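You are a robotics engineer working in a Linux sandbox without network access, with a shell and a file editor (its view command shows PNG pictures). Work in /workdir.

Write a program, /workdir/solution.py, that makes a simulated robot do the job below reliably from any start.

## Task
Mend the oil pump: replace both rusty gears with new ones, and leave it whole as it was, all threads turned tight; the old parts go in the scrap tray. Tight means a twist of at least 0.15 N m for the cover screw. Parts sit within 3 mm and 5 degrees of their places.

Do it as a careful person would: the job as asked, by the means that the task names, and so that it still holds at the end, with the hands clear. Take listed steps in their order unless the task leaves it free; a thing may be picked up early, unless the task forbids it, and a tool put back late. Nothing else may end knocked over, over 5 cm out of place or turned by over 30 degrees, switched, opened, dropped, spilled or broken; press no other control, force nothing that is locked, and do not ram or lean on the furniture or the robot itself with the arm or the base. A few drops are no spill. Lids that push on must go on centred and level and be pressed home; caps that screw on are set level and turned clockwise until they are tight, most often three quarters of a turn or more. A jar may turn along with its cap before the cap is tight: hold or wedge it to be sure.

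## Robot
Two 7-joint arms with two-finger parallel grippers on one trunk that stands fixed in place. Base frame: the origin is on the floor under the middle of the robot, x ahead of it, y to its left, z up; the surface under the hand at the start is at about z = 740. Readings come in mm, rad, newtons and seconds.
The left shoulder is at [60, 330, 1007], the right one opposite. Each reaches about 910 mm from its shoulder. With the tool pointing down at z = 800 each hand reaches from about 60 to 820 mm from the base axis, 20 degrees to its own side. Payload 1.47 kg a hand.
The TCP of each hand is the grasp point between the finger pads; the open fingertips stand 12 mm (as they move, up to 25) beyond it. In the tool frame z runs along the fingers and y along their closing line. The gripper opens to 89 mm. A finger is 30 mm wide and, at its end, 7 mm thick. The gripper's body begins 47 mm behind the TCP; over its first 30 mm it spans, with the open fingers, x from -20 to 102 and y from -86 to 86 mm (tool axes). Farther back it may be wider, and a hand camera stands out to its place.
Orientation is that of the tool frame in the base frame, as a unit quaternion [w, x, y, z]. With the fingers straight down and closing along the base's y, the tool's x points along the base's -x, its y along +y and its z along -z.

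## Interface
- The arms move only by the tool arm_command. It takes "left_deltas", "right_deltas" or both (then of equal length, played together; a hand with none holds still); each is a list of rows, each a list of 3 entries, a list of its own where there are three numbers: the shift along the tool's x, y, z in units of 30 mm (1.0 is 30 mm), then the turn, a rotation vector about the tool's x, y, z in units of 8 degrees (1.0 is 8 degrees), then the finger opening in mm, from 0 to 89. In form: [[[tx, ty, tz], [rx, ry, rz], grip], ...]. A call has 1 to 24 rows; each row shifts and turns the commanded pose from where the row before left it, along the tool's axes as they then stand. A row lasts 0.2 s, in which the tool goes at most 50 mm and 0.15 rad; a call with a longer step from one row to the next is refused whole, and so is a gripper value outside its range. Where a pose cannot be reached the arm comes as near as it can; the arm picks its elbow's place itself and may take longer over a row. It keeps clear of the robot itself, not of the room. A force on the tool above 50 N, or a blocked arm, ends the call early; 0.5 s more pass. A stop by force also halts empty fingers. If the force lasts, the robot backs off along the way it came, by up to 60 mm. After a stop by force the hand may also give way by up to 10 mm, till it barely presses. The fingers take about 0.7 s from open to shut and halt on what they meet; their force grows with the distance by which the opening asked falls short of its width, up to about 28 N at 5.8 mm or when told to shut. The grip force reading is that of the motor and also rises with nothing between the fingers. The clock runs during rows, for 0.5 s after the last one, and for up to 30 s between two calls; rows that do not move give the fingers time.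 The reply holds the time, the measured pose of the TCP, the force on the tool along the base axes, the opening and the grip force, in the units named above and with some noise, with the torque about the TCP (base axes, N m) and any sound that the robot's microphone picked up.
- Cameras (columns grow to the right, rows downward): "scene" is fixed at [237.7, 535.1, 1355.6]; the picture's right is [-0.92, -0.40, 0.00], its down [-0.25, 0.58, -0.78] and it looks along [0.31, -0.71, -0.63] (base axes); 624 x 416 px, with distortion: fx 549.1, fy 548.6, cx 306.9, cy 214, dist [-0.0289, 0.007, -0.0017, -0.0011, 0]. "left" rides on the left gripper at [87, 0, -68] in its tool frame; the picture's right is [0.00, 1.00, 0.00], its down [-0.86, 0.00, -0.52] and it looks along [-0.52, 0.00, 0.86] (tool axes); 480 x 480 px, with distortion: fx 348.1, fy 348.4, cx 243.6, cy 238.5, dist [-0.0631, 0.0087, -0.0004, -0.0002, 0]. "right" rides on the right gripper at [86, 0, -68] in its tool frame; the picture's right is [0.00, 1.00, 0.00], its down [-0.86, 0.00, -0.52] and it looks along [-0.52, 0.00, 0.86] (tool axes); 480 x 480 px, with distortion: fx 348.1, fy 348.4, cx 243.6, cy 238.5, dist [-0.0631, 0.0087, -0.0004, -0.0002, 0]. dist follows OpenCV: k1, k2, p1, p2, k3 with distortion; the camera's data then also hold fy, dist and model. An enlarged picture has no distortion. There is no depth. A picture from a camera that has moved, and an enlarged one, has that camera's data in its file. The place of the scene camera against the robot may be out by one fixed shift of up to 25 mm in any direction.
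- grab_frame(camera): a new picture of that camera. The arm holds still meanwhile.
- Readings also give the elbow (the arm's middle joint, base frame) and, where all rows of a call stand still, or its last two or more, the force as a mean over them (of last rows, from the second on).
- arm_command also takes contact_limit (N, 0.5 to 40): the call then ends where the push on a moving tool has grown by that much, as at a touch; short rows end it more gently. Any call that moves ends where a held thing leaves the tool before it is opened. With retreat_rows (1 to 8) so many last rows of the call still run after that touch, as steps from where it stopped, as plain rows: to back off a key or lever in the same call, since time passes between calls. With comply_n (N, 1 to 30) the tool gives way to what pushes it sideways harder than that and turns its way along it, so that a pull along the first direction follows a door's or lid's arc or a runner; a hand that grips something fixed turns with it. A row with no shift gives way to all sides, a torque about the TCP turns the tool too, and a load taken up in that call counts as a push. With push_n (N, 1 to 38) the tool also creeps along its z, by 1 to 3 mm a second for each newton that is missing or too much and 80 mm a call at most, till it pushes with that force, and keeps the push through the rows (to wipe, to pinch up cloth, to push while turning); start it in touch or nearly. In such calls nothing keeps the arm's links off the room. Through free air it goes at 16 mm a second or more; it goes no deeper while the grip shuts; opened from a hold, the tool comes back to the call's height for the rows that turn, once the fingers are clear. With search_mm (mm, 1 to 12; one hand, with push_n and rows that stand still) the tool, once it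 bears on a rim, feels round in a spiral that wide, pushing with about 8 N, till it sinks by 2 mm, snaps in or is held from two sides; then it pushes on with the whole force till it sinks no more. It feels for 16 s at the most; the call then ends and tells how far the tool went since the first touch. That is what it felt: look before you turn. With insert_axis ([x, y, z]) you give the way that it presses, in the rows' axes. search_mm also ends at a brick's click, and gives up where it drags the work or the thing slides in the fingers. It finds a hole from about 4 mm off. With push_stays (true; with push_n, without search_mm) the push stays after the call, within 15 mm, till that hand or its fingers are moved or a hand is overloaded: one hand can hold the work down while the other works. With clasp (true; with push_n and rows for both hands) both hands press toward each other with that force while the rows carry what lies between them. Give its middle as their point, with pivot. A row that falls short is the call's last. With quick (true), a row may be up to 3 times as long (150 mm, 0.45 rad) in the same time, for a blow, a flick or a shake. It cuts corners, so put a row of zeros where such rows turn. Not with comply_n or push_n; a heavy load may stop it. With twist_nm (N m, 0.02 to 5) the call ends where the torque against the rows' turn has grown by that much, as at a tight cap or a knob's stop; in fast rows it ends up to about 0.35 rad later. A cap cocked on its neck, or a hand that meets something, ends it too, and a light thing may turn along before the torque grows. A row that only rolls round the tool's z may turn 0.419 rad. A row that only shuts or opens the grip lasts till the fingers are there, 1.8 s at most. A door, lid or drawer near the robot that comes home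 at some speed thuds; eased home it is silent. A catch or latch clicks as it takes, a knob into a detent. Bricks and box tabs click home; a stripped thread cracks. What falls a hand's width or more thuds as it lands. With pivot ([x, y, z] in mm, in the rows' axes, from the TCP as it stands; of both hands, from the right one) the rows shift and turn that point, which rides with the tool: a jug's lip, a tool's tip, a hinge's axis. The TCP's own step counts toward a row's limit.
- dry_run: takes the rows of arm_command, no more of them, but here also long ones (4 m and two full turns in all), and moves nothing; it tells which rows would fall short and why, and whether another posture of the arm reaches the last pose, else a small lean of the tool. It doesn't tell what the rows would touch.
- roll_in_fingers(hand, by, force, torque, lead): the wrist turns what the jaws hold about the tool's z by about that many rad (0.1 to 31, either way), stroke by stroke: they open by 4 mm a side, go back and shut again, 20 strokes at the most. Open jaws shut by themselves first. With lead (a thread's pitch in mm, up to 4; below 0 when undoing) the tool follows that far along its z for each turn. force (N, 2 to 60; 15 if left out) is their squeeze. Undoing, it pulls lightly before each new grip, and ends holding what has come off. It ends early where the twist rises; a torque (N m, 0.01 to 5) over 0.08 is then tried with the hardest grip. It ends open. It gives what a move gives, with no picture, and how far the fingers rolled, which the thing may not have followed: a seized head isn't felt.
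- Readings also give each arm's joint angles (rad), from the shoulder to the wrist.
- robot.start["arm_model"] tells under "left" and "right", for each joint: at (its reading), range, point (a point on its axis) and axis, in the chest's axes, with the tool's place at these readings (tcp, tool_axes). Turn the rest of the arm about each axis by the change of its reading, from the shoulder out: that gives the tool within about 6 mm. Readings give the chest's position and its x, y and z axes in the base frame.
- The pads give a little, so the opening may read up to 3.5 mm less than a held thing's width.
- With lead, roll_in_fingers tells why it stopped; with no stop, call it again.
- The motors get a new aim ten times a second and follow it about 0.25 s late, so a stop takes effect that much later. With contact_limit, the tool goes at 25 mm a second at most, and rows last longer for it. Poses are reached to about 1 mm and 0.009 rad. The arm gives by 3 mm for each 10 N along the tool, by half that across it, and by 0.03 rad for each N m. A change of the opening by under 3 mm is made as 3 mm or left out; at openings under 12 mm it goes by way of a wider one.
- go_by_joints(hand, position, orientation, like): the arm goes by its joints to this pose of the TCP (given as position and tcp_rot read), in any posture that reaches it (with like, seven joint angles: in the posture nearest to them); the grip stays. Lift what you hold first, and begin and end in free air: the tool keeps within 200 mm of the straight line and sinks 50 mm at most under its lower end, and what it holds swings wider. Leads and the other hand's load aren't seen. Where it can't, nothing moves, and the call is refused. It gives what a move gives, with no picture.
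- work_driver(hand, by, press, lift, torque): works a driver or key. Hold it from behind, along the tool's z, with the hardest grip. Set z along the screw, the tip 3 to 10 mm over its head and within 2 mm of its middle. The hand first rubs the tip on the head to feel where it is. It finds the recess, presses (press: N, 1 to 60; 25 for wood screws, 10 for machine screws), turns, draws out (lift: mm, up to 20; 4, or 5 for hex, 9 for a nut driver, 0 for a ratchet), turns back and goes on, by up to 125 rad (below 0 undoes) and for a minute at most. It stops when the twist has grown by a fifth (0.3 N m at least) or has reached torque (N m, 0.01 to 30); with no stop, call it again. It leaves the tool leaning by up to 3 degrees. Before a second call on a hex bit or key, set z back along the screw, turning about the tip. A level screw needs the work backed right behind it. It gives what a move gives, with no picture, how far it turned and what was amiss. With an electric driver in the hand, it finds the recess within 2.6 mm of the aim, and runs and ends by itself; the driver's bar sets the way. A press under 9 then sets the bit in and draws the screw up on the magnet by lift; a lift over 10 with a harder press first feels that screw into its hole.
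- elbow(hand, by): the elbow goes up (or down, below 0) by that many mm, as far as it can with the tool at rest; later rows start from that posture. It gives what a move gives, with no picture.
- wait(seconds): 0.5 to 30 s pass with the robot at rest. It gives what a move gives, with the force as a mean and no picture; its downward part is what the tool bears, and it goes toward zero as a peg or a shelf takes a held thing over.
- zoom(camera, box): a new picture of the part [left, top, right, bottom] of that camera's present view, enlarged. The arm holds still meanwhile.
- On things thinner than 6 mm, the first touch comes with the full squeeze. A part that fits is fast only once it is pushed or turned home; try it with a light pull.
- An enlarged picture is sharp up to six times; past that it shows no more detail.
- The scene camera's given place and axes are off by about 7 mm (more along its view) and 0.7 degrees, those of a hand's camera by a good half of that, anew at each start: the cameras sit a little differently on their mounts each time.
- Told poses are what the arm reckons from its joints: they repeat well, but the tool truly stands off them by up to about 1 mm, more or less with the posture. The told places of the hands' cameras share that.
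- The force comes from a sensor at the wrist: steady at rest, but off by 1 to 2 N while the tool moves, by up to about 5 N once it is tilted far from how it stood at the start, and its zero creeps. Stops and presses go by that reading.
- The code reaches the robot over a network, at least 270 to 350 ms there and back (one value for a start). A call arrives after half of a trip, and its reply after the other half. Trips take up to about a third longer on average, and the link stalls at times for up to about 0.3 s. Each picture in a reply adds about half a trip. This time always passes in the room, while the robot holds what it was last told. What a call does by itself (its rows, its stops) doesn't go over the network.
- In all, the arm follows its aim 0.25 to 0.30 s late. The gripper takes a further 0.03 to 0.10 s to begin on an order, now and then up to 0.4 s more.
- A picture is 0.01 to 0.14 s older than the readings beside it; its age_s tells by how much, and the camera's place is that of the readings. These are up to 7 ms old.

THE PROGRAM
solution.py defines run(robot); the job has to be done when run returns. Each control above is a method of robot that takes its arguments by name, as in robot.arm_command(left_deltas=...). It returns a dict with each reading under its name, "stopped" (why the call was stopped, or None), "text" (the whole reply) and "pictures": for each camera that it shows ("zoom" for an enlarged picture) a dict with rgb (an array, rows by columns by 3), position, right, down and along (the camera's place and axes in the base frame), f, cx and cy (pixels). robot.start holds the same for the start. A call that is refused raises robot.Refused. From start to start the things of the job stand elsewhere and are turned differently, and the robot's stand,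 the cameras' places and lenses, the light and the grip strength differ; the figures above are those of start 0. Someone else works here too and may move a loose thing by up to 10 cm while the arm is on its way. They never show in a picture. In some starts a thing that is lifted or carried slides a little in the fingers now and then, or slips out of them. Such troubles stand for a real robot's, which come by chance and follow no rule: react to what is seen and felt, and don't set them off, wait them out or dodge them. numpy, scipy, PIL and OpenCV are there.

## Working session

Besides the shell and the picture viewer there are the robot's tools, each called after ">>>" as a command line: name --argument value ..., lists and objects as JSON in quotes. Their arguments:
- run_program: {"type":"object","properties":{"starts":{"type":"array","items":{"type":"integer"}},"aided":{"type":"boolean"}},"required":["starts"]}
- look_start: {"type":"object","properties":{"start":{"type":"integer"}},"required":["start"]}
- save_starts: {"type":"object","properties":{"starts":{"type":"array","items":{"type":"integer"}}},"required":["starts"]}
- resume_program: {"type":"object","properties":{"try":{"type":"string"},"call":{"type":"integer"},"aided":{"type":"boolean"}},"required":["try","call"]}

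Start 0 reads:
time_s: 0.0
left_position: [367.6, 134.0, 1108.5]
left_tcp_rot: [-0.001, -0.001, 1.0, 0.0]
left_ft_force: [0.0, 0.0, 0.0]
left_wrist_torque: [0.0, 0.0, 0.0]
left_width: 88.9
left_gripper_force: 0.1
left_joint angles: [1.056, -0.407, -0.379, 2.0, -0.147, 1.525, -2.426]
left_elbow: [41.9, 401.0, 1295.0]
right_position: [353.0, -169.2, 1096.9]
right_tcp_rot: [0.001, 0.0, 1.0, 0.0]
right_ft_force: [0.0, 0.0, 0.0]
right_wrist_torque: [0.0, 0.0, 0.0]
right_width: 88.9
right_gripper_force: 0.1
right_joint angles: [1.103, -0.546, -0.433, 2.117, -0.222, 1.529, -2.405]
right_elbow: [29.2, -440.0, 1282.1]
chest position: [-0.0, 0.0, 1006.8]
chest axes: [[1.0, 0.0, 0.0], [0.0, 1.0, 0.0], [0.0, 0.0, 1.0]]
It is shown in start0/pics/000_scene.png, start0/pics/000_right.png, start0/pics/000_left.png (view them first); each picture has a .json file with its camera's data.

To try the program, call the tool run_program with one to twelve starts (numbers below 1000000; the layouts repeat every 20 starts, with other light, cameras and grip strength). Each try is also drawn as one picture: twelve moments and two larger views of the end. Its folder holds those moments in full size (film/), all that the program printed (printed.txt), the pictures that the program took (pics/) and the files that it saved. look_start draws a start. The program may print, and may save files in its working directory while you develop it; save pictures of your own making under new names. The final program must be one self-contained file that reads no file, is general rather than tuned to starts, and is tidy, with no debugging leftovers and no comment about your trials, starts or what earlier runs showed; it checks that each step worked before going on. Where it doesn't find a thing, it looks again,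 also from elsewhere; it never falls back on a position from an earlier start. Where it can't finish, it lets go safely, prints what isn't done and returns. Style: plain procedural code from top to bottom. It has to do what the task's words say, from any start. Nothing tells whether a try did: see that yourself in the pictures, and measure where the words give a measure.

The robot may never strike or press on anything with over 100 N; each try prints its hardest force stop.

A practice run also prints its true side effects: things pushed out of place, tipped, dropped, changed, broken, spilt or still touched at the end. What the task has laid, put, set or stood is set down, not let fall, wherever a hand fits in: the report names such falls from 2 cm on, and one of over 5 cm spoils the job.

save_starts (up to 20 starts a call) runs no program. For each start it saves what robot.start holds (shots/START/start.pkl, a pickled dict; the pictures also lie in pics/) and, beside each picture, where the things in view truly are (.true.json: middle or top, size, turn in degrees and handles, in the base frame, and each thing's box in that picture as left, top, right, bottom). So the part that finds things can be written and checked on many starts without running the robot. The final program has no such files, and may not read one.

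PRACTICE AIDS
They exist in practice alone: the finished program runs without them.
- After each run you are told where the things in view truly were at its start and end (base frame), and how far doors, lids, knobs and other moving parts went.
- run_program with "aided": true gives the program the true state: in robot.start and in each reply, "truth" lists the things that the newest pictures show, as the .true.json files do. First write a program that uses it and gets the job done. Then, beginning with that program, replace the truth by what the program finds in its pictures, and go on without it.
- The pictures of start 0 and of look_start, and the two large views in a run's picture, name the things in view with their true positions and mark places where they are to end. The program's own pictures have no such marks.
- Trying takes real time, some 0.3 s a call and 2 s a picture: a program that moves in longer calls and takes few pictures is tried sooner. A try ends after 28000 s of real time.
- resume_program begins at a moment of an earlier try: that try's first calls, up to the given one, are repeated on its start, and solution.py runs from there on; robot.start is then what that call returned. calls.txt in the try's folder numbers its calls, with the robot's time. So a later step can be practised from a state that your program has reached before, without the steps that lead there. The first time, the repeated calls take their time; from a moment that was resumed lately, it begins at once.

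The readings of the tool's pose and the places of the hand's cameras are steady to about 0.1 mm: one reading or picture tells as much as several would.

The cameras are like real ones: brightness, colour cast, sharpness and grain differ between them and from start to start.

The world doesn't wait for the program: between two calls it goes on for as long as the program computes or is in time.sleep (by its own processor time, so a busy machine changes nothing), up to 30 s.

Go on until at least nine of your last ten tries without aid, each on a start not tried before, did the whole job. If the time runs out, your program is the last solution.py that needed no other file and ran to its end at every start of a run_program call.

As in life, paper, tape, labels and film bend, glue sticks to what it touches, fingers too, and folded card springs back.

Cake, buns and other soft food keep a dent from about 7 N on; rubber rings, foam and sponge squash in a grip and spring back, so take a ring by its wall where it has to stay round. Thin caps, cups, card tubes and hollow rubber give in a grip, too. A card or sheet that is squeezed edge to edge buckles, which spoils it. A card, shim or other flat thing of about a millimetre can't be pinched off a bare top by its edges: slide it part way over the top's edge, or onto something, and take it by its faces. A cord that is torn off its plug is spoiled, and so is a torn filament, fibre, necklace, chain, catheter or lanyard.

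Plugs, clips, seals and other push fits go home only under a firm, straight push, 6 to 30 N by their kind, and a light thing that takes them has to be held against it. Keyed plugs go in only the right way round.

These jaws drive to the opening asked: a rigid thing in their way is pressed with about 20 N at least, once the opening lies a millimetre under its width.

```bash
cd /workdir; ls -laR . | head -50; nproc; python3 -V
```

```text
.:
total 16
drwxr-xr-x  4 agent agent 4096 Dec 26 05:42 .
drwxr-xr-x 22 root  root  4096 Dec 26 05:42 ..
drwxr-xr-x  2 agent agent 4096 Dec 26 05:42 pics
drwxr-xr-x  3 agent agent 4096 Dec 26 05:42 start0

./pics:
total 8
drwxr-xr-x 2 agent agent 4096 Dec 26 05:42 .
drwxr-xr-x 4 agent agent 4096 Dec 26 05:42 ..

./start0:
total 12
drwxr-xr-x 3 agent agent 4096 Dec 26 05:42 .
drwxr-xr-x 4 agent agent 4096 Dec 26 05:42 ..
drwxr-xr-x 2 agent agent 4096 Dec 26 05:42 pics

./start0/pics:
total 1028
drwxr-xr-x 2 agent agent   4096 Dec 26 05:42 .
drwxr-xr-x 3 agent agent   4096 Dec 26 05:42 ..
-rw-r--r-- 1 agent agent    273 Jan  1  1970 000_left.json
-rw-r--r-- 1 agent agent 329790 Jan  1  1970 000_left.png
-rw-r--r-- 1 agent agent    274 Jan  1  1970 000_right.json
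-rw-r--r-- 1 agent agent 301453 Jan  1  1970 000_right.png
-rw-r--r-- 1 agent agent    276 Jan  1  1970 000_scene.json
-rw-r--r-- 1 agent agent 394166 Jan  1  1970 000_scene.png
2
Python 3.13.15
```

View /workdir/start0/pics/000_scene.png

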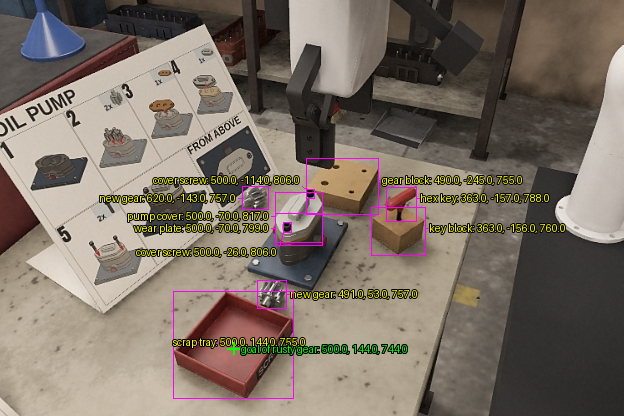

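View /workdir/start0/pics/000_right.png

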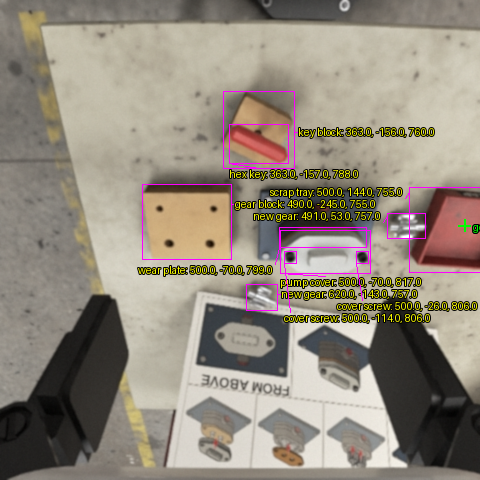

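View /workdir/start0/pics/000_left.png

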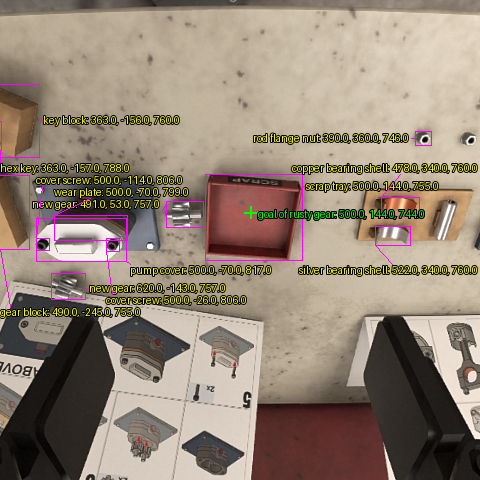

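>>> save_starts --starts '[0,1,2,3,4,5,6,7,8,9,10,11,12,13,14,15,16,17,18,19]'

```text
shots/0: start.pkl, pics/000_scene.true.json, pics/000_right.true.json, pics/000_left.true.json
shots/1: start.pkl, pics/000_scene.true.json, pics/000_right.true.json, pics/000_left.true.json
shots/2: start.pkl, pics/000_scene.true.json, pics/000_right.true.json, pics/000_left.true.json
shots/3: start.pkl, pics/000_scene.true.json, pics/000_right.true.json, pics/000_left.true.json
shots/4: start.pkl, pics/000_scene.true.json, pics/000_right.true.json, pics/000_left.true.json
shots/5: start.pkl, pics/000_scene.true.json, pics/000_right.true.json, pics/000_left.true.json
shots/6: start.pkl, pics/000_scene.true.json, pics/000_right.true.json, pics/000_left.true.json
shots/7: start.pkl, pics/000_scene.true.json, pics/000_right.true.json, pics/000_left.true.json
shots/8: start.pkl, pics/000_scene.true.json, pics/000_right.true.json, pics/000_left.true.json
shots/9: start.pkl, pics/000_scene.true.json, pics/000_right.true.json, pics/000_left.true.json
shots/10: start.pkl, pics/000_scene.true.json, pics/000_right.true.json, pics/000_left.true.json
shots/11: start.pkl, pics/000_scene.true.json, pics/000_right.true.json, pics/000_left.true.json
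shots/12: start.pkl, pics/000_scene.true.json, pics/000_right.true.json, pics/000_left.true.json
shots/13: start.pkl, pics/000_scene.true.json, pics/000_right.true.json, pics/000_left.true.json
shots/14: start.pkl, pics/000_scene.true.json, pics/000_right.true.json, pics/000_left.true.json
shots/15: start.pkl, pics/000_scene.true.json, pics/000_right.true.json, pics/000_left.true.json
shots/16: start.pkl, pics/000_scene.true.json, pics/000_right.true.json, pics/000_left.true.json
shots/17: start.pkl, pics/000_scene.true.json, pics/000_right.true.json, pics/000_left.true.json
shots/18: start.pkl, pics/000_scene.true.json, pics/000_right.true.json, pics/000_left.true.json
shots/19: start.pkl, pics/000_scene.true.json, pics/000_right.true.json, pics/000_left.true.json
```

```bash
cd /workdir; cat start0/pics/*.json; ls -R shots | head -30; pip list 2>/dev/null
```

```text
{"position": [280.6, 134.3, 1177.0], "right": [-0.0025, 1.0, 0.0018], "down": [0.8564, 0.0013, 0.5163], "along": [0.5162, 0.0029, -0.8564], "f": 348.1, "cx": 243.6, "cy": 238.5, "fy": 348.4, "dist": [-0.0631, 0.0087, -0.0004, -0.0002, 0], "model": "radial", "age_s": 0.025}{"position": [267.8, -168.7, 1164.7], "right": [-0.0011, 1.0, 0.0007], "down": [0.8549, 0.0005, 0.5188], "along": [0.5188, 0.0012, -0.8549], "f": 348.1, "cx": 243.6, "cy": 238.5, "fy": 348.4, "dist": [-0.0631, 0.0087, -0.0004, -0.0002, 0], "model": "radial", "age_s": 0.021}{"position": [237.7, 535.1, 1355.6], "right": [-0.9185, -0.3955, 0.0], "down": [-0.2491, 0.5785, -0.7767], "along": [0.3072, -0.7134, -0.6298], "f": 549.1, "cx": 306.9, "cy": 214.0, "fy": 548.6, "dist": [-0.0289, 0.007, -0.0017, -0.0011, 0], "model": "radial", "age_s": 0.104}shots:
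0
1
10
11
12
13
14
15
16
17
18
19
2
3
4
5
6
7
8
9

shots/0:
pics
start.pkl

shots/0/pics:
000_left.json
000_left.png
000_left.true.json
```

```bash
cd /workdir; cat shots/0/pics/000_scene.true.json; echo; python3 -c "
import pickle
d=pickle.load(open('shots/0/start.pkl','rb'))
for k,v in d.items():
    if k=='pictures':
        for c,p in v.items(): print(c,{a:(b if a!='rgb' else b.shape) for a,b in p.items()})
    else: print(k,repr(v))
"; python3 -c "import cv2,scipy,numpy,PIL;print(cv2.__version__,scipy.__version__,numpy.__version__,PIL.__version__)"; python3 -c "import matplotlib"; python3 -c "import torch"; free -g
```

```text
{"time_s": 0.0, "things": [{"name": "new gear", "centre": [491.0, 53.0, 757.0], "size": [36.0, 34.0, 49.0], "yaw": 1.0, "tilt": 90, "foot_top_z": [735.0, 779.0], "box": [257, 280, 286, 308]}, {"name": "new gear", "centre": [620.0, -143.0, 757.0], "size": [36.0, 34.0, 49.0], "yaw": -28.0, "tilt": 90, "foot_top_z": [733.0, 781.0], "box": [242, 186, 268, 209]}, {"name": "wear plate", "centre": [500.0, -70.0, 799.0], "size": [110.0, 54.0, 6.0], "yaw": -90.0, "tilt": 0, "foot_top_z": [796.0, 802.0], "box": [275, 213, 322, 245]}, {"name": "pump cover", "centre": [500.0, -70.0, 817.0], "size": [110.0, 54.0, 30.0], "yaw": -90.0, "tilt": 0, "foot_top_z": [802.0, 832.0], "box": [275, 192, 322, 242]}, {"name": "cover screw", "centre": [500.0, -26.0, 806.0], "size": [13.0, 13.0, 40.0], "yaw": -90.0, "tilt": 0, "foot_top_z": [786.0, 826.0], "box": [283, 222, 291, 232]}, {"name": "cover screw", "centre": [500.0, -114.0, 806.0], "size": [13.0, 13.0, 40.0], "yaw": -90.0, "tilt": 0, "foot_top_z": [786.0, 826.0], "box": [306, 189, 314, 198]}, {"name": "scrap tray", "top": [500.0, 144.0, 744.0], "size": [108.0, 98.0], "yaw": -95.0}, {"name": "hex key", "centre":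 [363.0, -157.0, 788.0], "size": [64.0, 16.0, 84.0], "yaw": -116.0, "tilt": 0, "foot_top_z": [746.0, 830.0], "box": [386, 187, 416, 221]}, {"name": "key block", "centre": [363.0, -156.0, 760.0], "size": [60.0, 60.0, 40.0], "yaw": -116.0, "tilt": 0, "foot_top_z": [740.0, 780.0], "box": [371, 207, 425, 255]}, {"name": "gear block", "centre": [490.0, -245.0, 755.0], "size": [110.0, 100.0, 30.0], "yaw": -90.0, "tilt": 0, "foot_top_z": [740.0, 770.0], "box": [306, 158, 378, 214]}, {"name": "scrap tray", "centre": [500.0, 144.0, 755.0], "size": [120.0, 110.0, 30.0], "yaw": -95.0, "tilt": 0, "foot_top_z": [740.0, 770.0], "box": [173, 291, 293, 398]}, {"name": "copper bearing shell", "centre": [478.0, 340.0, 760.0], "size": [18.0, 45.0, 22.0], "yaw": 180.0, "tilt": 0, "foot_top_z": [749.0, 772.0]}, {"name": "rod flange nut", "centre": [390.0, 360.0, 746.0], "size": [13.0, 15.0, 12.0], "yaw": -73.0, "tilt": 0, "foot_top_z": [740.0, 752.0]}, {"name": "silver bearing shell", "centre": [522.0, 340.0, 760.0], "size": [18.0, 45.0, 22.0], "yaw": 180.0, "tilt": 0, "foot_top_z": [749.0, 772.0]}]}
stopped None
text 'time_s: 0.0\nleft_position: [367.6, 134.0, 1108.5]\nleft_tcp_rot: [-0.001, -0.001, 1.0, 0.0]\nleft_ft_force: [0.0, 0.0, 0.0]\nleft_wrist_torque: [0.0, 0.0, 0.0]\nleft_width: 88.9\nleft_gripper_force: 0.1\nleft_joint angles: [1.056, -0.407, -0.379, 2.0, -0.147, 1.525, -2.426]\nleft_elbow: [41.9, 401.0, 1295.0]\nright_position: [353.0, -169.2, 1096.9]\nright_tcp_rot: [0.001, 0.0, 1.0, 0.0]\nright_ft_force: [0.0, 0.0, 0.0]\nright_wrist_torque: [0.0, 0.0, 0.0]\nright_width: 88.9\nright_gripper_force: 0.1\nright_joint angles: [1.103, -0.546, -0.433, 2.117, -0.222, 1.529, -2.405]\nright_elbow: [29.2, -440.0, 1282.1]\nchest position: [-0.0, 0.0, 1006.8]\nchest axes: [[1.0, 0.0, 0.0],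 [0.0, 1.0, 0.0], [0.0, 0.0, 1.0]]'
time_s 0.0
left_position [367.6, 134.0, 1108.5]
left_tcp_rot [-0.001, -0.001, 1.0, 0.0]
left_ft_force [0.0, 0.0, 0.0]
left_wrist_torque [0.0, 0.0, 0.0]
left_width 88.9
left_gripper_force 0.1
left_joint angles [1.056, -0.407, -0.379, 2.0, -0.147, 1.525, -2.426]
left_elbow [41.9, 401.0, 1295.0]
right_position [353.0, -169.2, 1096.9]
right_tcp_rot [0.001, 0.0, 1.0, 0.0]
right_ft_force [0.0, 0.0, 0.0]
right_wrist_torque [0.0, 0.0, 0.0]
right_width 88.9
right_gripper_force 0.1
right_joint angles [1.103, -0.546, -0.433, 2.117, -0.222, 1.529, -2.405]
right_elbow [29.2, -440.0, 1282.1]
chest position [-0.0, 0.0, 1006.8]
chest axes [[1.0, 0.0, 0.0], [0.0, 1.0, 0.0], [0.0, 0.0, 1.0]]
scene {'position': array([ 237.7,  535.1, 1355.6]), 'right': array([-0.9185, -0.3955,  0.    ]), 'down': array([-0.2491,  0.5785, -0.7767]), 'along': array([ 0.3072, -0.7134, -0.6298]), 'f': 549.1, 'cx': 306.9, 'cy': 214.0, 'fy': 548.6, 'dist': array([-0.0289,  0.007 , -0.0017, -0.0011,  0.    ]), 'model': 'radial', 'age_s': 0.104, 'rgb': (416, 624, 3)}
right {'position': array([ 267.8, -168.7, 1164.7]), 'right': array([-1.1e-03,  1.0e+00,  7.0e-04]), 'down': array([8.549e-01, 5.000e-04, 5.188e-01]), 'along': array([ 0.5188,  0.0012, -0.8549]), 'f': 348.1, 'cx': 243.6, 'cy': 238.5, 'fy': 348.4, 'dist': array([-0.0631,  0.0087, -0.0004, -0.0002,  0.    ]), 'model': 'radial', 'age_s': 0.021, 'rgb': (480, 480, 3)}
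left {'position': array([ 280.6,  134.3, 1177. ]), 'right': array([-0.0025,  1.    ,  0.0018]), 'down': array([0.8564, 0.0013, 0.5163]), 'along': array([ 0.5162,  0.0029, -0.8564]), 'f': 348.1, 'cx': 243.6, 'cy': 238.5, 'fy': 348.4, 'dist': array([-0.0631,  0.0087, -0.0004, -0.0002,  0.    ]), 'model': 'radial', 'age_s': 0.025, 'rgb': (480, 480, 3)}
arm_model {'left': {'at': [1.05645, -0.40684, -0.37821, 1.99997, -0.14608, 1.52472, -2.42671], 'range': [[-3.05433, 3.05433], [-2.02458, 2.05949], [-3.05433, 3.05433], [-0.05236, 3.15905], [-3.05433, 3.05433], [-1.65806, 3.10669], [-3.05433, 3.05433]], 'point': [[60.0, 330.0, 0.0], [60.0, 330.0, 0.0], [3.0, 430.9, 269.1], [41.9, 401.4, 288.4], [310.7, 183.7, 348.6], [310.7, 183.7, 348.6], [368.0, 134.0, 251.4]], 'axis': [[0.0, 0.0, -1.0], [0.8706, 0.492, 0.0], [0.1946, -0.3444, -0.9184], [0.6422, 0.7525, -0.1461], [-0.7551, 0.6538, 0.0479], [0.6545, 0.756, -0.0008], [0.0019, -0.0006, 1.0]], 'slides': [False, False, False, False, False, False, False], 'tcp': [367.7, 134.1, 101.6], 'tool_axes': [[-1.0, -0.0013, 0.0019], [-0.0013, 1.0, 0.0006], [-0.0019, 0.0006, -1.0]]}, 'right': {'at': [1.1034, -0.54699, -0.43302, 2.11743, -0.22078, 1.52943, -2.40506], 'range': [[-3.05433, 3.05433], [-2.02458, 2.05949], [-3.05433, 3.05433], [-0.05236, 3.15905], [-3.05433, 3.05433], [-1.65806, 3.10669], [-3.05433, 3.05433]], 'point': [[60.0, -330.0, 0.0], [60.0, -330.0, 0.0], [-8.7, -466.1, 250.2], [29.3, -439.7, 275.0], [296.5, -220.3, 336.7], [296.5, -220.3, 336.7], [352.9, -169.2, 239.7]], 'axis': [[0.0, 0.0, 1.0], [-0.8928, 0.4505, 0.0], [-0.2343, -0.4644, 0.8541], [-0.6489, 0.7289, 0.2183], [0.7402, 0.6711, -0.0406], [-0.6717, 0.7408, -0.0006], [0.0009, 0.0, -1.0]], 'slides': [False, False, False, False, False, False, False], 'tcp': [353.0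, -169.2, 89.9], 'tool_axes': [[-1.0, 0.0001, -0.0009], [0.0001, 1.0, 0.0], [0.0009, 0.0, -1.0]]}}
4.12.0 1.16.1 2.3.5 12.3.0
               total        used        free      shared  buff/cache   available
Mem:               3           0           3           0           0           3
Swap:              0           0           0Traceback (most recent call last):
  File "<string>", line 1, in <module>
    import matplotlib
ModuleNotFoundError: No module named 'matplotlib'
Traceback (most recent call last):
  File "<string>", line 1, in <module>
    import torch
ModuleNotFoundError: No module named 'torch'
```

```bash
cd /workdir; mkdir -p v; python3 -c "
import cv2,numpy as np
for part in range(2):
    ims=[cv2.imread(f'shots/{i}/pics/000_scene.png') for i in range(part*10,part*10+10)]
    ims+= [np.zeros_like(ims[0])]*2
    cv2.imwrite(f'v/sc{part}.png',np.vstack([np.hstack(ims[r*3:r*3+3]) for r in range(4)]))
"
```

```text
(no output)
```

View /workdir/v/sc0.png

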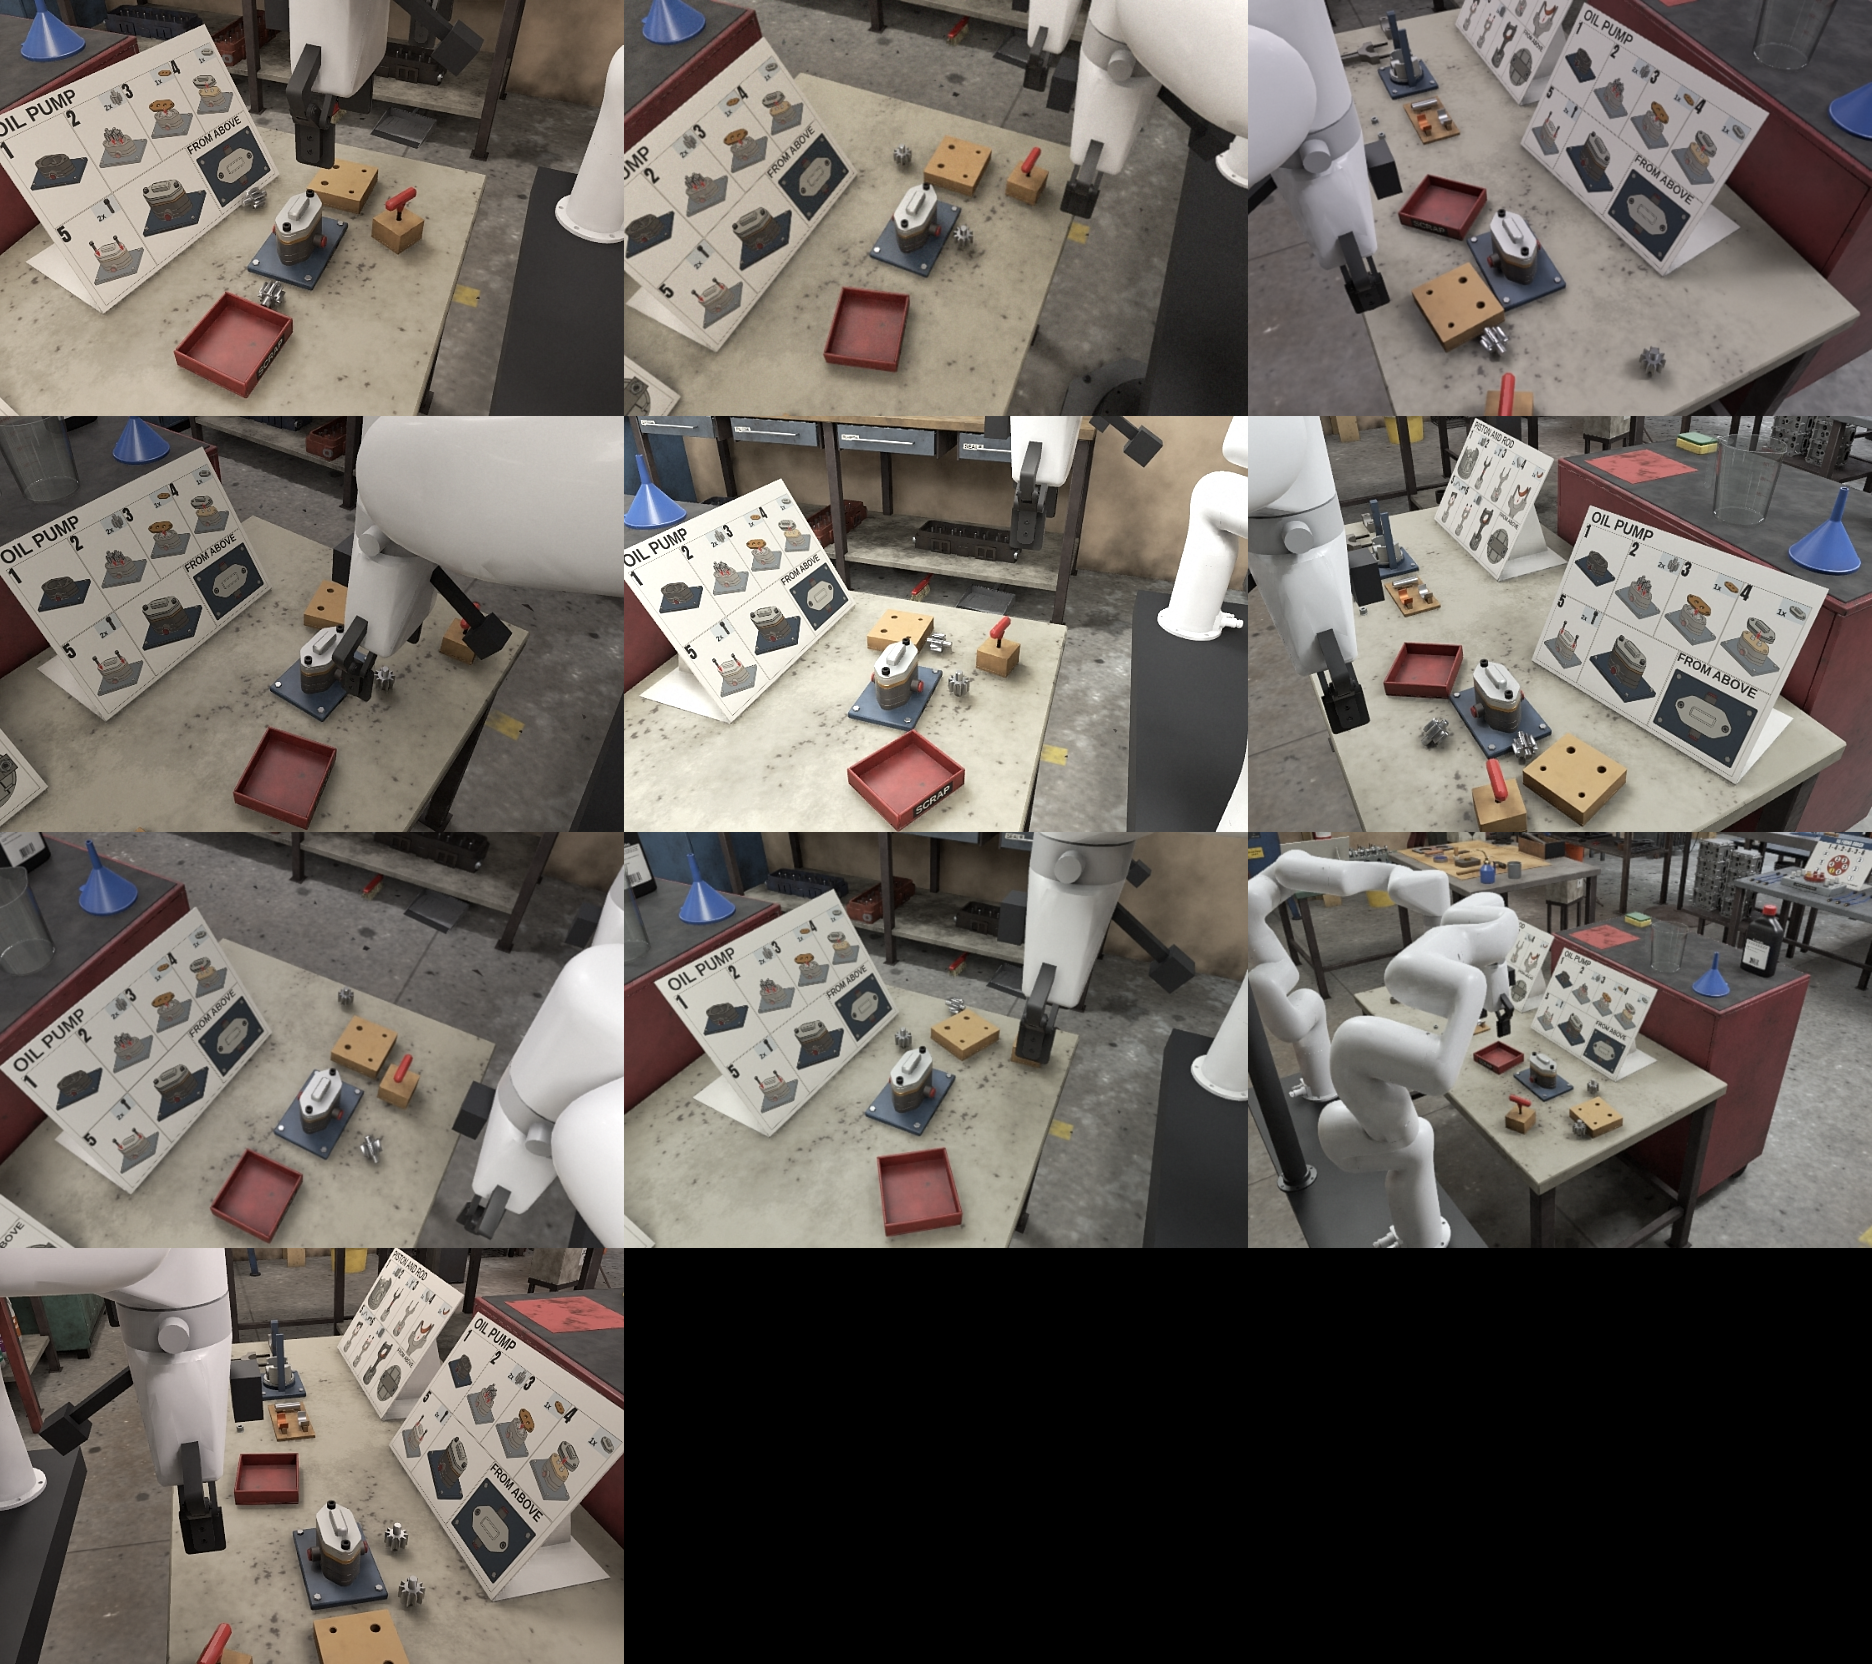

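View /workdir/v/sc1.png

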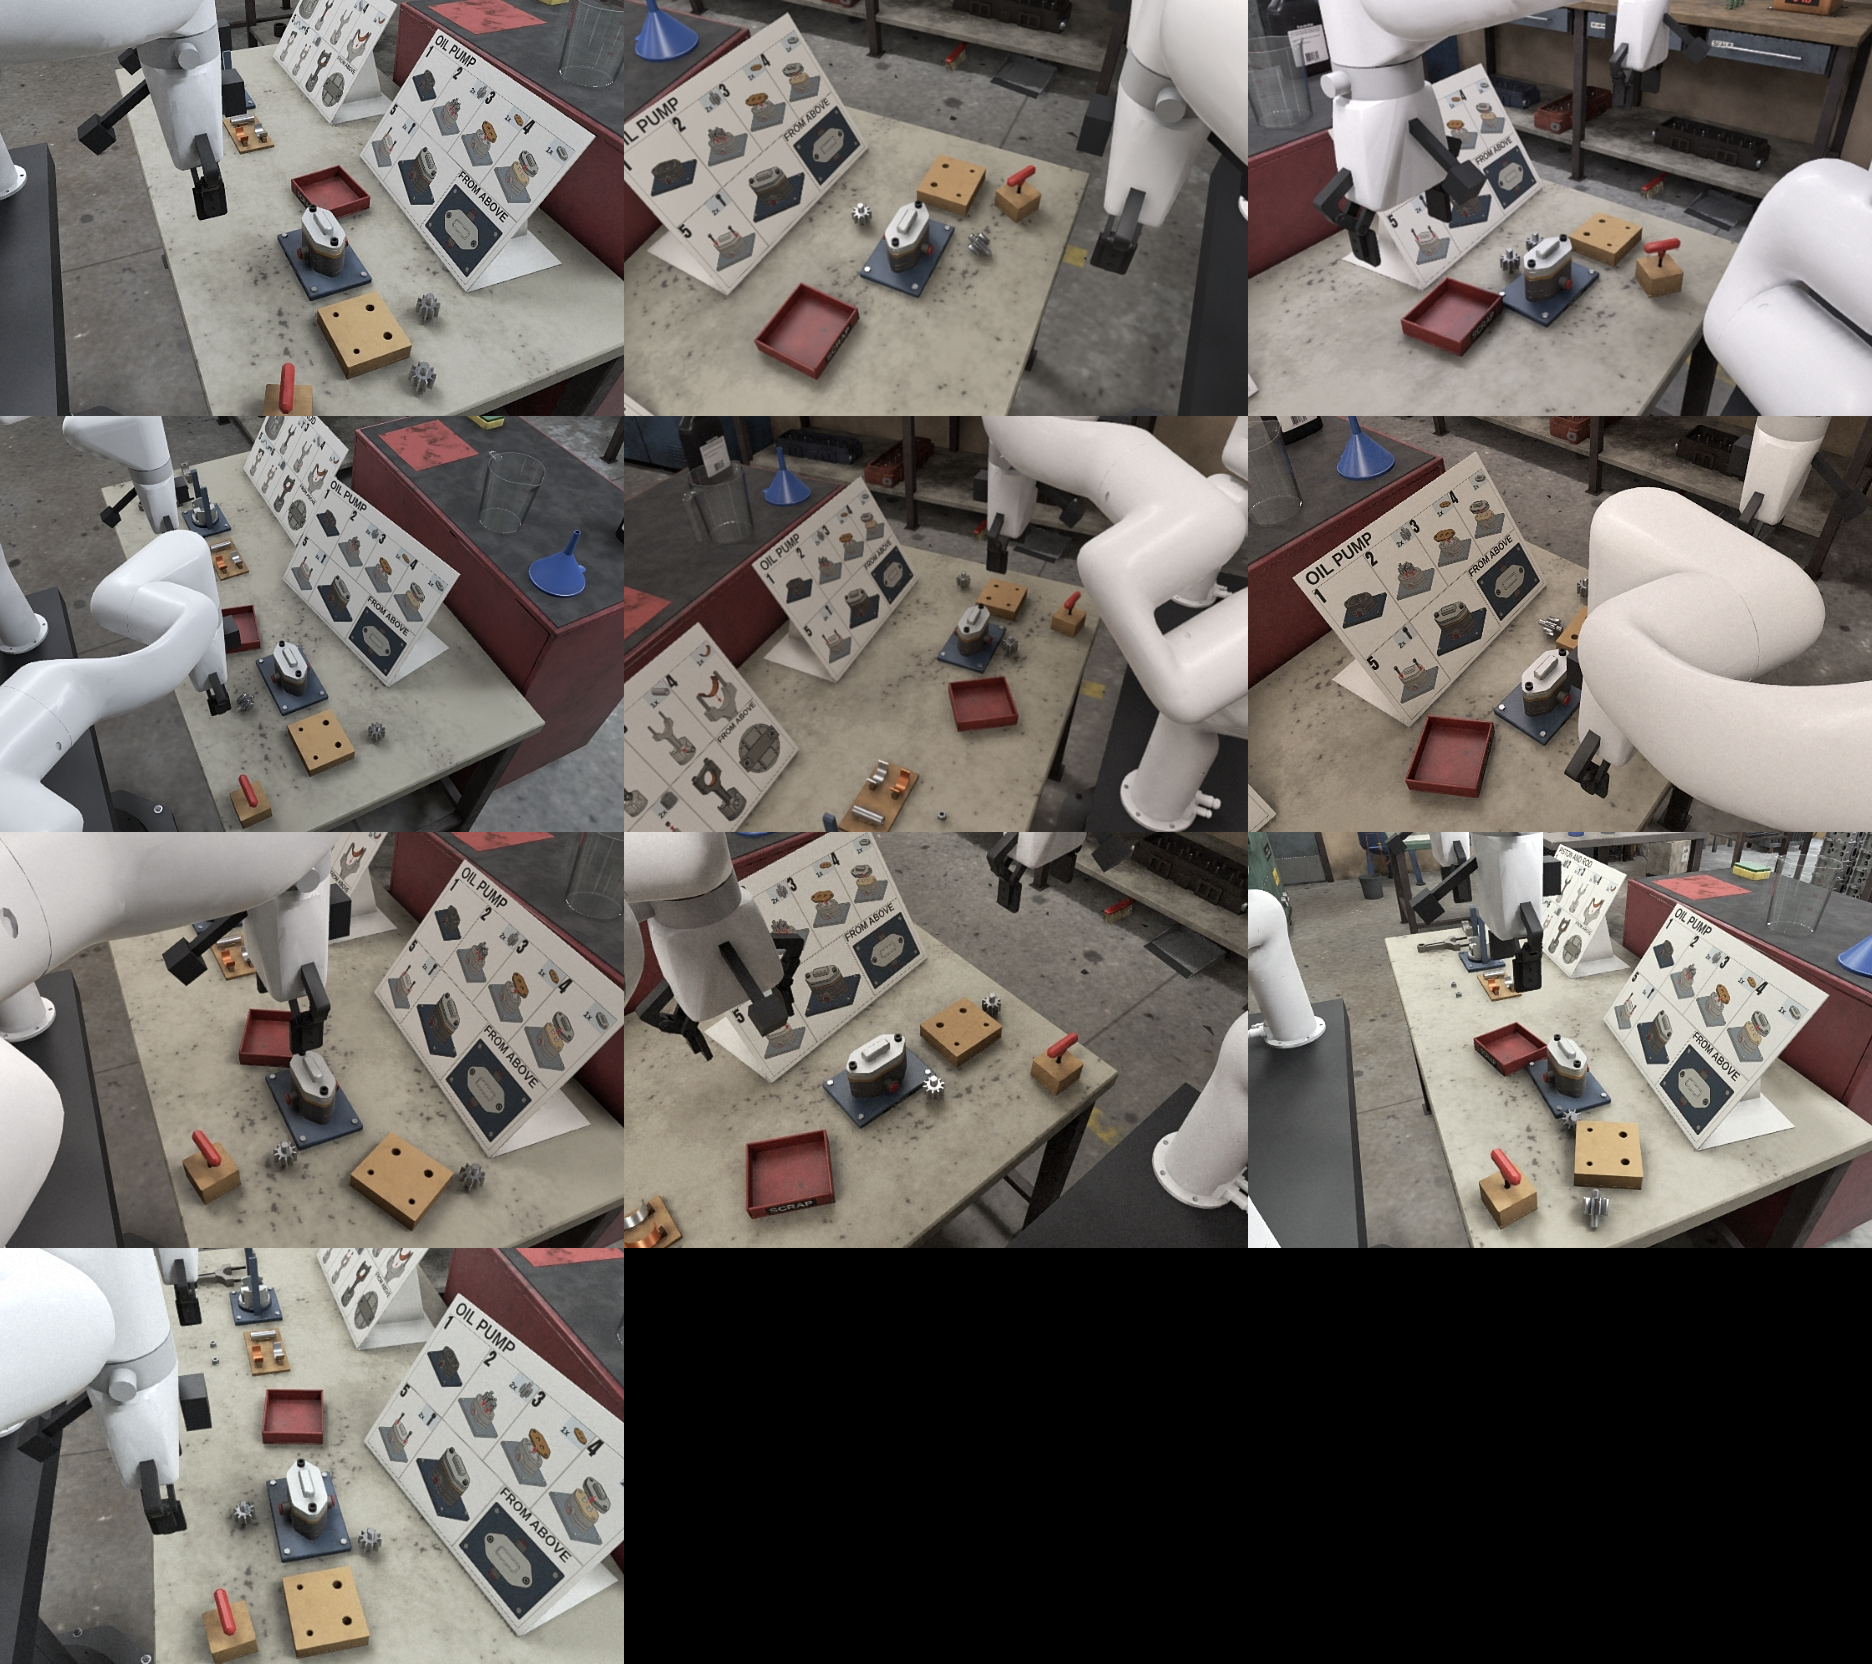

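```bash
cd /workdir; python3 -c "
import json,pickle
for i in range(20):
    T={}
    d=pickle.load(open(f'shots/{i}/start.pkl','rb'))
    for c in ['scene','left','right']:
        for t in json.load(open(f'shots/{i}/pics/000_{c}.true.json'))['things']:
            if 'centre' in t: T[(t['name'],tuple(t['centre']))]=t
    print(i,d['left_position'],d['right_position'],d['chest position'], d['pictures']['scene']['position'])
    print('   ', '; '.join('%s %d,%d,%d y%d t%d'%(k[0],*k[1],t['yaw'],t['tilt']) for k,t in sorted(T.items()) if k[0] in ('new gear','pump cover','hex key','key block','gear block','scrap tray')))
    print('   other:',sorted(set(k[0] for k in T)-{'new gear','pump cover','hex key','key block','gear block','scrap tray','wear plate','cover screw'}))
"
```

```text
0 [367.6, 134.0, 1108.5] [353.0, -169.2, 1096.9] [-0.0, 0.0, 1006.8] [ 237.7  535.1 1355.6]
    gear block 490,-245,755 y-90 t0; hex key 363,-157,788 y-116 t0; key block 363,-156,760 y-116 t0; new gear 491,53,757 y1 t90; new gear 620,-143,757 y-28 t90; pump cover 500,-70,817 y-90 t0; scrap tray 500,144,755 y-95 t0
   other: ['copper bearing shell', 'rod flange nut', 'silver bearing shell']
1 [344.8, 186.5, 1108.3] [456.3, -76.6, 1040.7] [0.0, -0.1, 1007.0] [ 348.6  602.5 1542.5]
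    gear block 590,-95,755 y-90 t0; hex key 452,-98,788 y-96 t0; key block 452,-98,760 y-96 t0; new gear 516,70,764 y-173 t0; new gear 698,-70,764 y180 t0; pump cover 600,80,817 y-90 t0; scrap tray 589,287,755 y-75 t0
   other: []
2 [416.4, 201.6, 1041.1] [427.4, -177.2, 1041.1] [-0.1, 0.1, 1006.9] [ 433.  -557.5 1464.5]
    gear block 536,-65,755 y-82 t0; hex key 533,-267,788 y-119 t0; key block 533,-267,760 y-119 t0; new gear 562,-150,757 y10 t90; new gear 746,-279,764 y138 t0; pump cover 650,-20,817 y-90 t0; scrap tray 587,148,755 y-46 t0
   other: ['copper bearing shell', 'rod flange nut', 'shell board', 'silver bearing shell']
3 [424.9, 183.0, 1033.2] [438.3, -151.4, 1066.8] [0.1, -0.1, 1006.9] [ 260.5  536.3 1424.2]
    gear block 674,-121,755 y-74 t0; hex key 439,-176,788 y-86 t0; key block 439,-176,760 y-86 t0; new gear 506,-11,764 y34 t0; new gear 651,-213,764 y143 t0; pump cover 600,30,817 y-90 t0; scrap tray 527,223,755 y-75 t0
   other: ['copper bearing shell', 'rod flange nut', 'shell board', 'silver bearing shell']
4 [337.3, 199.4, 1117.8] [384.9, -73.1, 1093.3] [0.2, 0.1, 1007.0] [ 263.4  766.9 1325.6]
    gear block 609,-91,755 y-89 t0; hex key 409,-63,788 y-102 t0; key block 409,-63,760 y-102 t0; new gear 453,45,764 y-66 t0; new gear 526,-76,757 y-91 t90; pump cover 550,80,817 y-90 t0; scrap tray 467,259,755 y-119 t0
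   other: []
5 [370.2, 129.3, 1080.9] [414.3, -206.2, 1042.6] [0.0, 0.1, 1007.1] [ 384.  -640.7 1376.4]
    gear block 684,-200,755 y-71 t0; hex key 565,-202,788 y-103 t0; key block 565,-202,760 y-103 t0; new gear 542,-20,758 y27 t125; new gear 649,-112,758 y168 t88; pump cover 650,-20,817 y-90 t0; scrap tray 584,143,755 y-125 t0
   other: []
6 [379.0, 97.7, 1094.4] [342.4, -188.9, 1106.8] [0.1, -0.1, 1007.0] [ 446.6  362.7 1588.2]
    hex key 541,-185,788 y-90 t0; key block 541,-185,760 y-90 t0; new gear 532,-41,758 y31 t125; new gear 732,-345,764 y-171 t0; pump cover 650,-70,817 y-90 t0; scrap tray 665,124,755 y-88 t0
   other: []
7 [369.5, 128.7, 1088.3] [418.5, -196.8, 1060.4] [-0.2, -0.2, 1007.0] [ 315.3  521.1 1374.6]
    gear block 576,-225,755 y-115 t0; hex key 437,-229,788 y-86 t0; key block 437,-229,760 y-86 t0; new gear 634,-312,757 y85 t90; new gear 683,-144,764 y-164 t0; pump cover 600,-20,817 y-90 t0; scrap tray 500,162,755 y-55 t0
   other: []
8 [416.7, 201.9, 1061.5] [348.9, -177.3, 1100.4] [0.1, 0.1, 1006.9] [ -192.7 -1104.1  1709.9]
    gear block 611,-249,755 y-94 t0; hex key 438,-142,788 y-65 t0; key block 438,-142,760 y-65 t0; new gear 539,-268,764 y143 t0; new gear 688,-145,764 y-126 t0; pump cover 600,-20,817 y-90 t0; scrap tray 558,162,755 y-79 t0
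   other: ['copper bearing shell', 'rod flange nut', 'shell board', 'silver bearing shell']
9 [346.6, 182.0, 1109.4] [429.8, -172.1, 1043.0] [0.0, -0.1, 1006.9] [ 444.2 -542.9 1335.8]
    gear block 590,-145,755 y-90 t0; hex key 418,-149,788 y-118 t0; key block 418,-149,760 y-118 t0; new gear 683,-62,764 y-125 t0; new gear 697,48,764 y51 t0; pump cover 600,30,817 y-90 t0; scrap tray 524,257,755 y-100 t0
   other: []
10 [459.9, 52.1, 987.3] [402.1, -230.2, 1037.6] [0.0, -0.1, 1006.9] [ 317.3 -729.9 1410.5]
    gear block 590,-295,755 y-90 t0; hex key 443,-379,788 y-114 t0; key block 443,-379,760 y-114 t0; new gear 629,-396,764 y-104 t0; new gear 700,-294,764 y-23 t0; pump cover 600,-120,817 y-90 t0; scrap tray 679,31,755 y-84 t0
   other: ['copper bearing shell', 'shell board', 'short wrist pin', 'silver bearing shell']
11 [348.6, 178.1, 1117.9] [375.4, -111.4, 1097.1] [-0.2, 0.1, 1006.8] [ 397.3  546.5 1508.8]
    gear block 640,-145,755 y-90 t0; hex key 511,-151,788 y-118 t0; key block 511,-151,760 y-118 t0; new gear 538,-23,758 y146 t125; new gear 757,0,764 y-151 t0; pump cover 650,30,817 y-90 t0
   other: []
12 [465.8, 377.3, 1031.0] [452.0, -100.4, 1047.1] [0.0, 0.3, 1006.9] [  69.7  663.2 1345.5]
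    gear block 490,-95,755 y-90 t0; hex key 353,-40,788 y-128 t0; key block 353,-40,760 y-128 t0; new gear 579,9,764 y-105 t0; new gear 584,78,764 y119 t0; pump cover 500,80,817 y-90 t0; scrap tray 575,230,755 y-82 t0
   other: ['copper bearing shell', 'rod flange nut', 'shell board', 'short wrist pin', 'silver bearing shell']
13 [438.0, 148.1, 1045.3] [404.0, -226.1, 1049.3] [-0.1, 0.0, 1007.0] [ 334.  -754.9 1759. ]
    gear block 590,-245,755 y-90 t0; hex key 413,-312,788 y-89 t0; key block 413,-312,760 y-89 t0; new gear 482,-95,758 y37 t125; new gear 702,-276,764 y-156 t0; pump cover 600,-70,817 y-90 t0; scrap tray 533,115,755 y-104 t0
   other: ['copper bearing shell', 'rod flange nut', 'shell board', 'silver bearing shell']
14 [394.6, 241.9, 1115.0] [446.9, -119.1, 1058.1] [-0.0, 0.0, 1006.9] [ 206.4  965.2 1592.6]
    gear block 490,-95,755 y-90 t0; hex key 316,-71,788 y-103 t0; key block 316,-71,760 y-103 t0; new gear 415,70,764 y180 t0; new gear 604,-122,764 y124 t0; pump cover 500,80,817 y-90 t0; scrap tray 415,251,755 y33 t0
   other: ['copper bearing shell']
15 [420.3, 194.6, 1024.2] [433.8, -161.7, 1067.6] [0.1, 0.1, 1007.2] [ 304.8  449.9 1509. ]
    gear block 660,-125,755 y-84 t0; hex key 503,-83,788 y-93 t0; key block 503,-83,760 y-93 t0; new gear 742,-100,758 y99 t90; new gear 747,-223,764 y90 t0; pump cover 650,30,817 y-90 t0; scrap tray 698,214,755 y-61 t0
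   other: ['copper bearing shell', 'rod flange nut', 'silver bearing shell']
16 [436.4, 152.7, 1020.7] [412.2, -209.2, 1088.8] [0.0, -0.3, 1007.2] [ 270.  -617.8 1464. ]
    gear block 561,-258,755 y-64 t0; hex key 310,-149,788 y-76 t0; key block 310,-149,760 y-76 t0; new gear 419,-161,764 y3 t0; new gear 655,-297,764 y159 t0; pump cover 500,-70,817 y-90 t0; scrap tray 491,88,755 y-117 t0
   other: ['copper bearing shell', 'rod flange nut', 'shell board', 'short wrist pin', 'silver bearing shell']
17 [447.0, 119.1, 1059.3] [383.2, -260.1, 1099.7] [-0.0, -0.0, 1006.9] [  -0.   217.4 1493.8]
    gear block 490,-245,755 y-90 t0; hex key 317,-305,788 y-91 t0; key block 317,-305,760 y-91 t0; new gear 419,-121,764 y-47 t0; new gear 496,-327,764 y-110 t0; pump cover 500,-70,817 y-90 t0; scrap tray 443,136,755 y-118 t0
   other: ['copper bearing shell', 'rod flange nut', 'shell board', 'short wrist pin', 'silver bearing shell']
18 [430.7, 169.6, 1062.5] [422.8, -188.4, 1062.5] [-0.1, -0.1, 1007.0] [ 256.2 -697.5 1304.7]
    gear block 534,-264,755 y-117 t0; hex key 367,-283,788 y-79 t0; key block 367,-283,760 y-79 t0; new gear 471,-348,758 y152 t125; new gear 511,-178,761 y10 t42; pump cover 550,-70,817 y-90 t0; scrap tray 486,70,755 y-75 t0
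   other: ['copper bearing shell', 'rod flange nut', 'shell board', 'silver bearing shell']
19 [466.7, 206.3, 1020.2] [429.7, -172.9, 1047.3] [0.1, -0.0, 1007.1] [ 503.6 -535.5 1487.7]
    gear block 590,-195,755 y-90 t0; hex key 458,-203,788 y-82 t0; key block 458,-203,760 y-82 t0; new gear 501,-11,764 y-162 t0; new gear 682,-100,764 y-131 t0; pump cover 600,-20,817 y-90 t0; scrap tray 620,202,755 y-102 t0
   other: ['copper bearing shell', 'rod flange nut', 'shell board', 'silver bearing shell']
```

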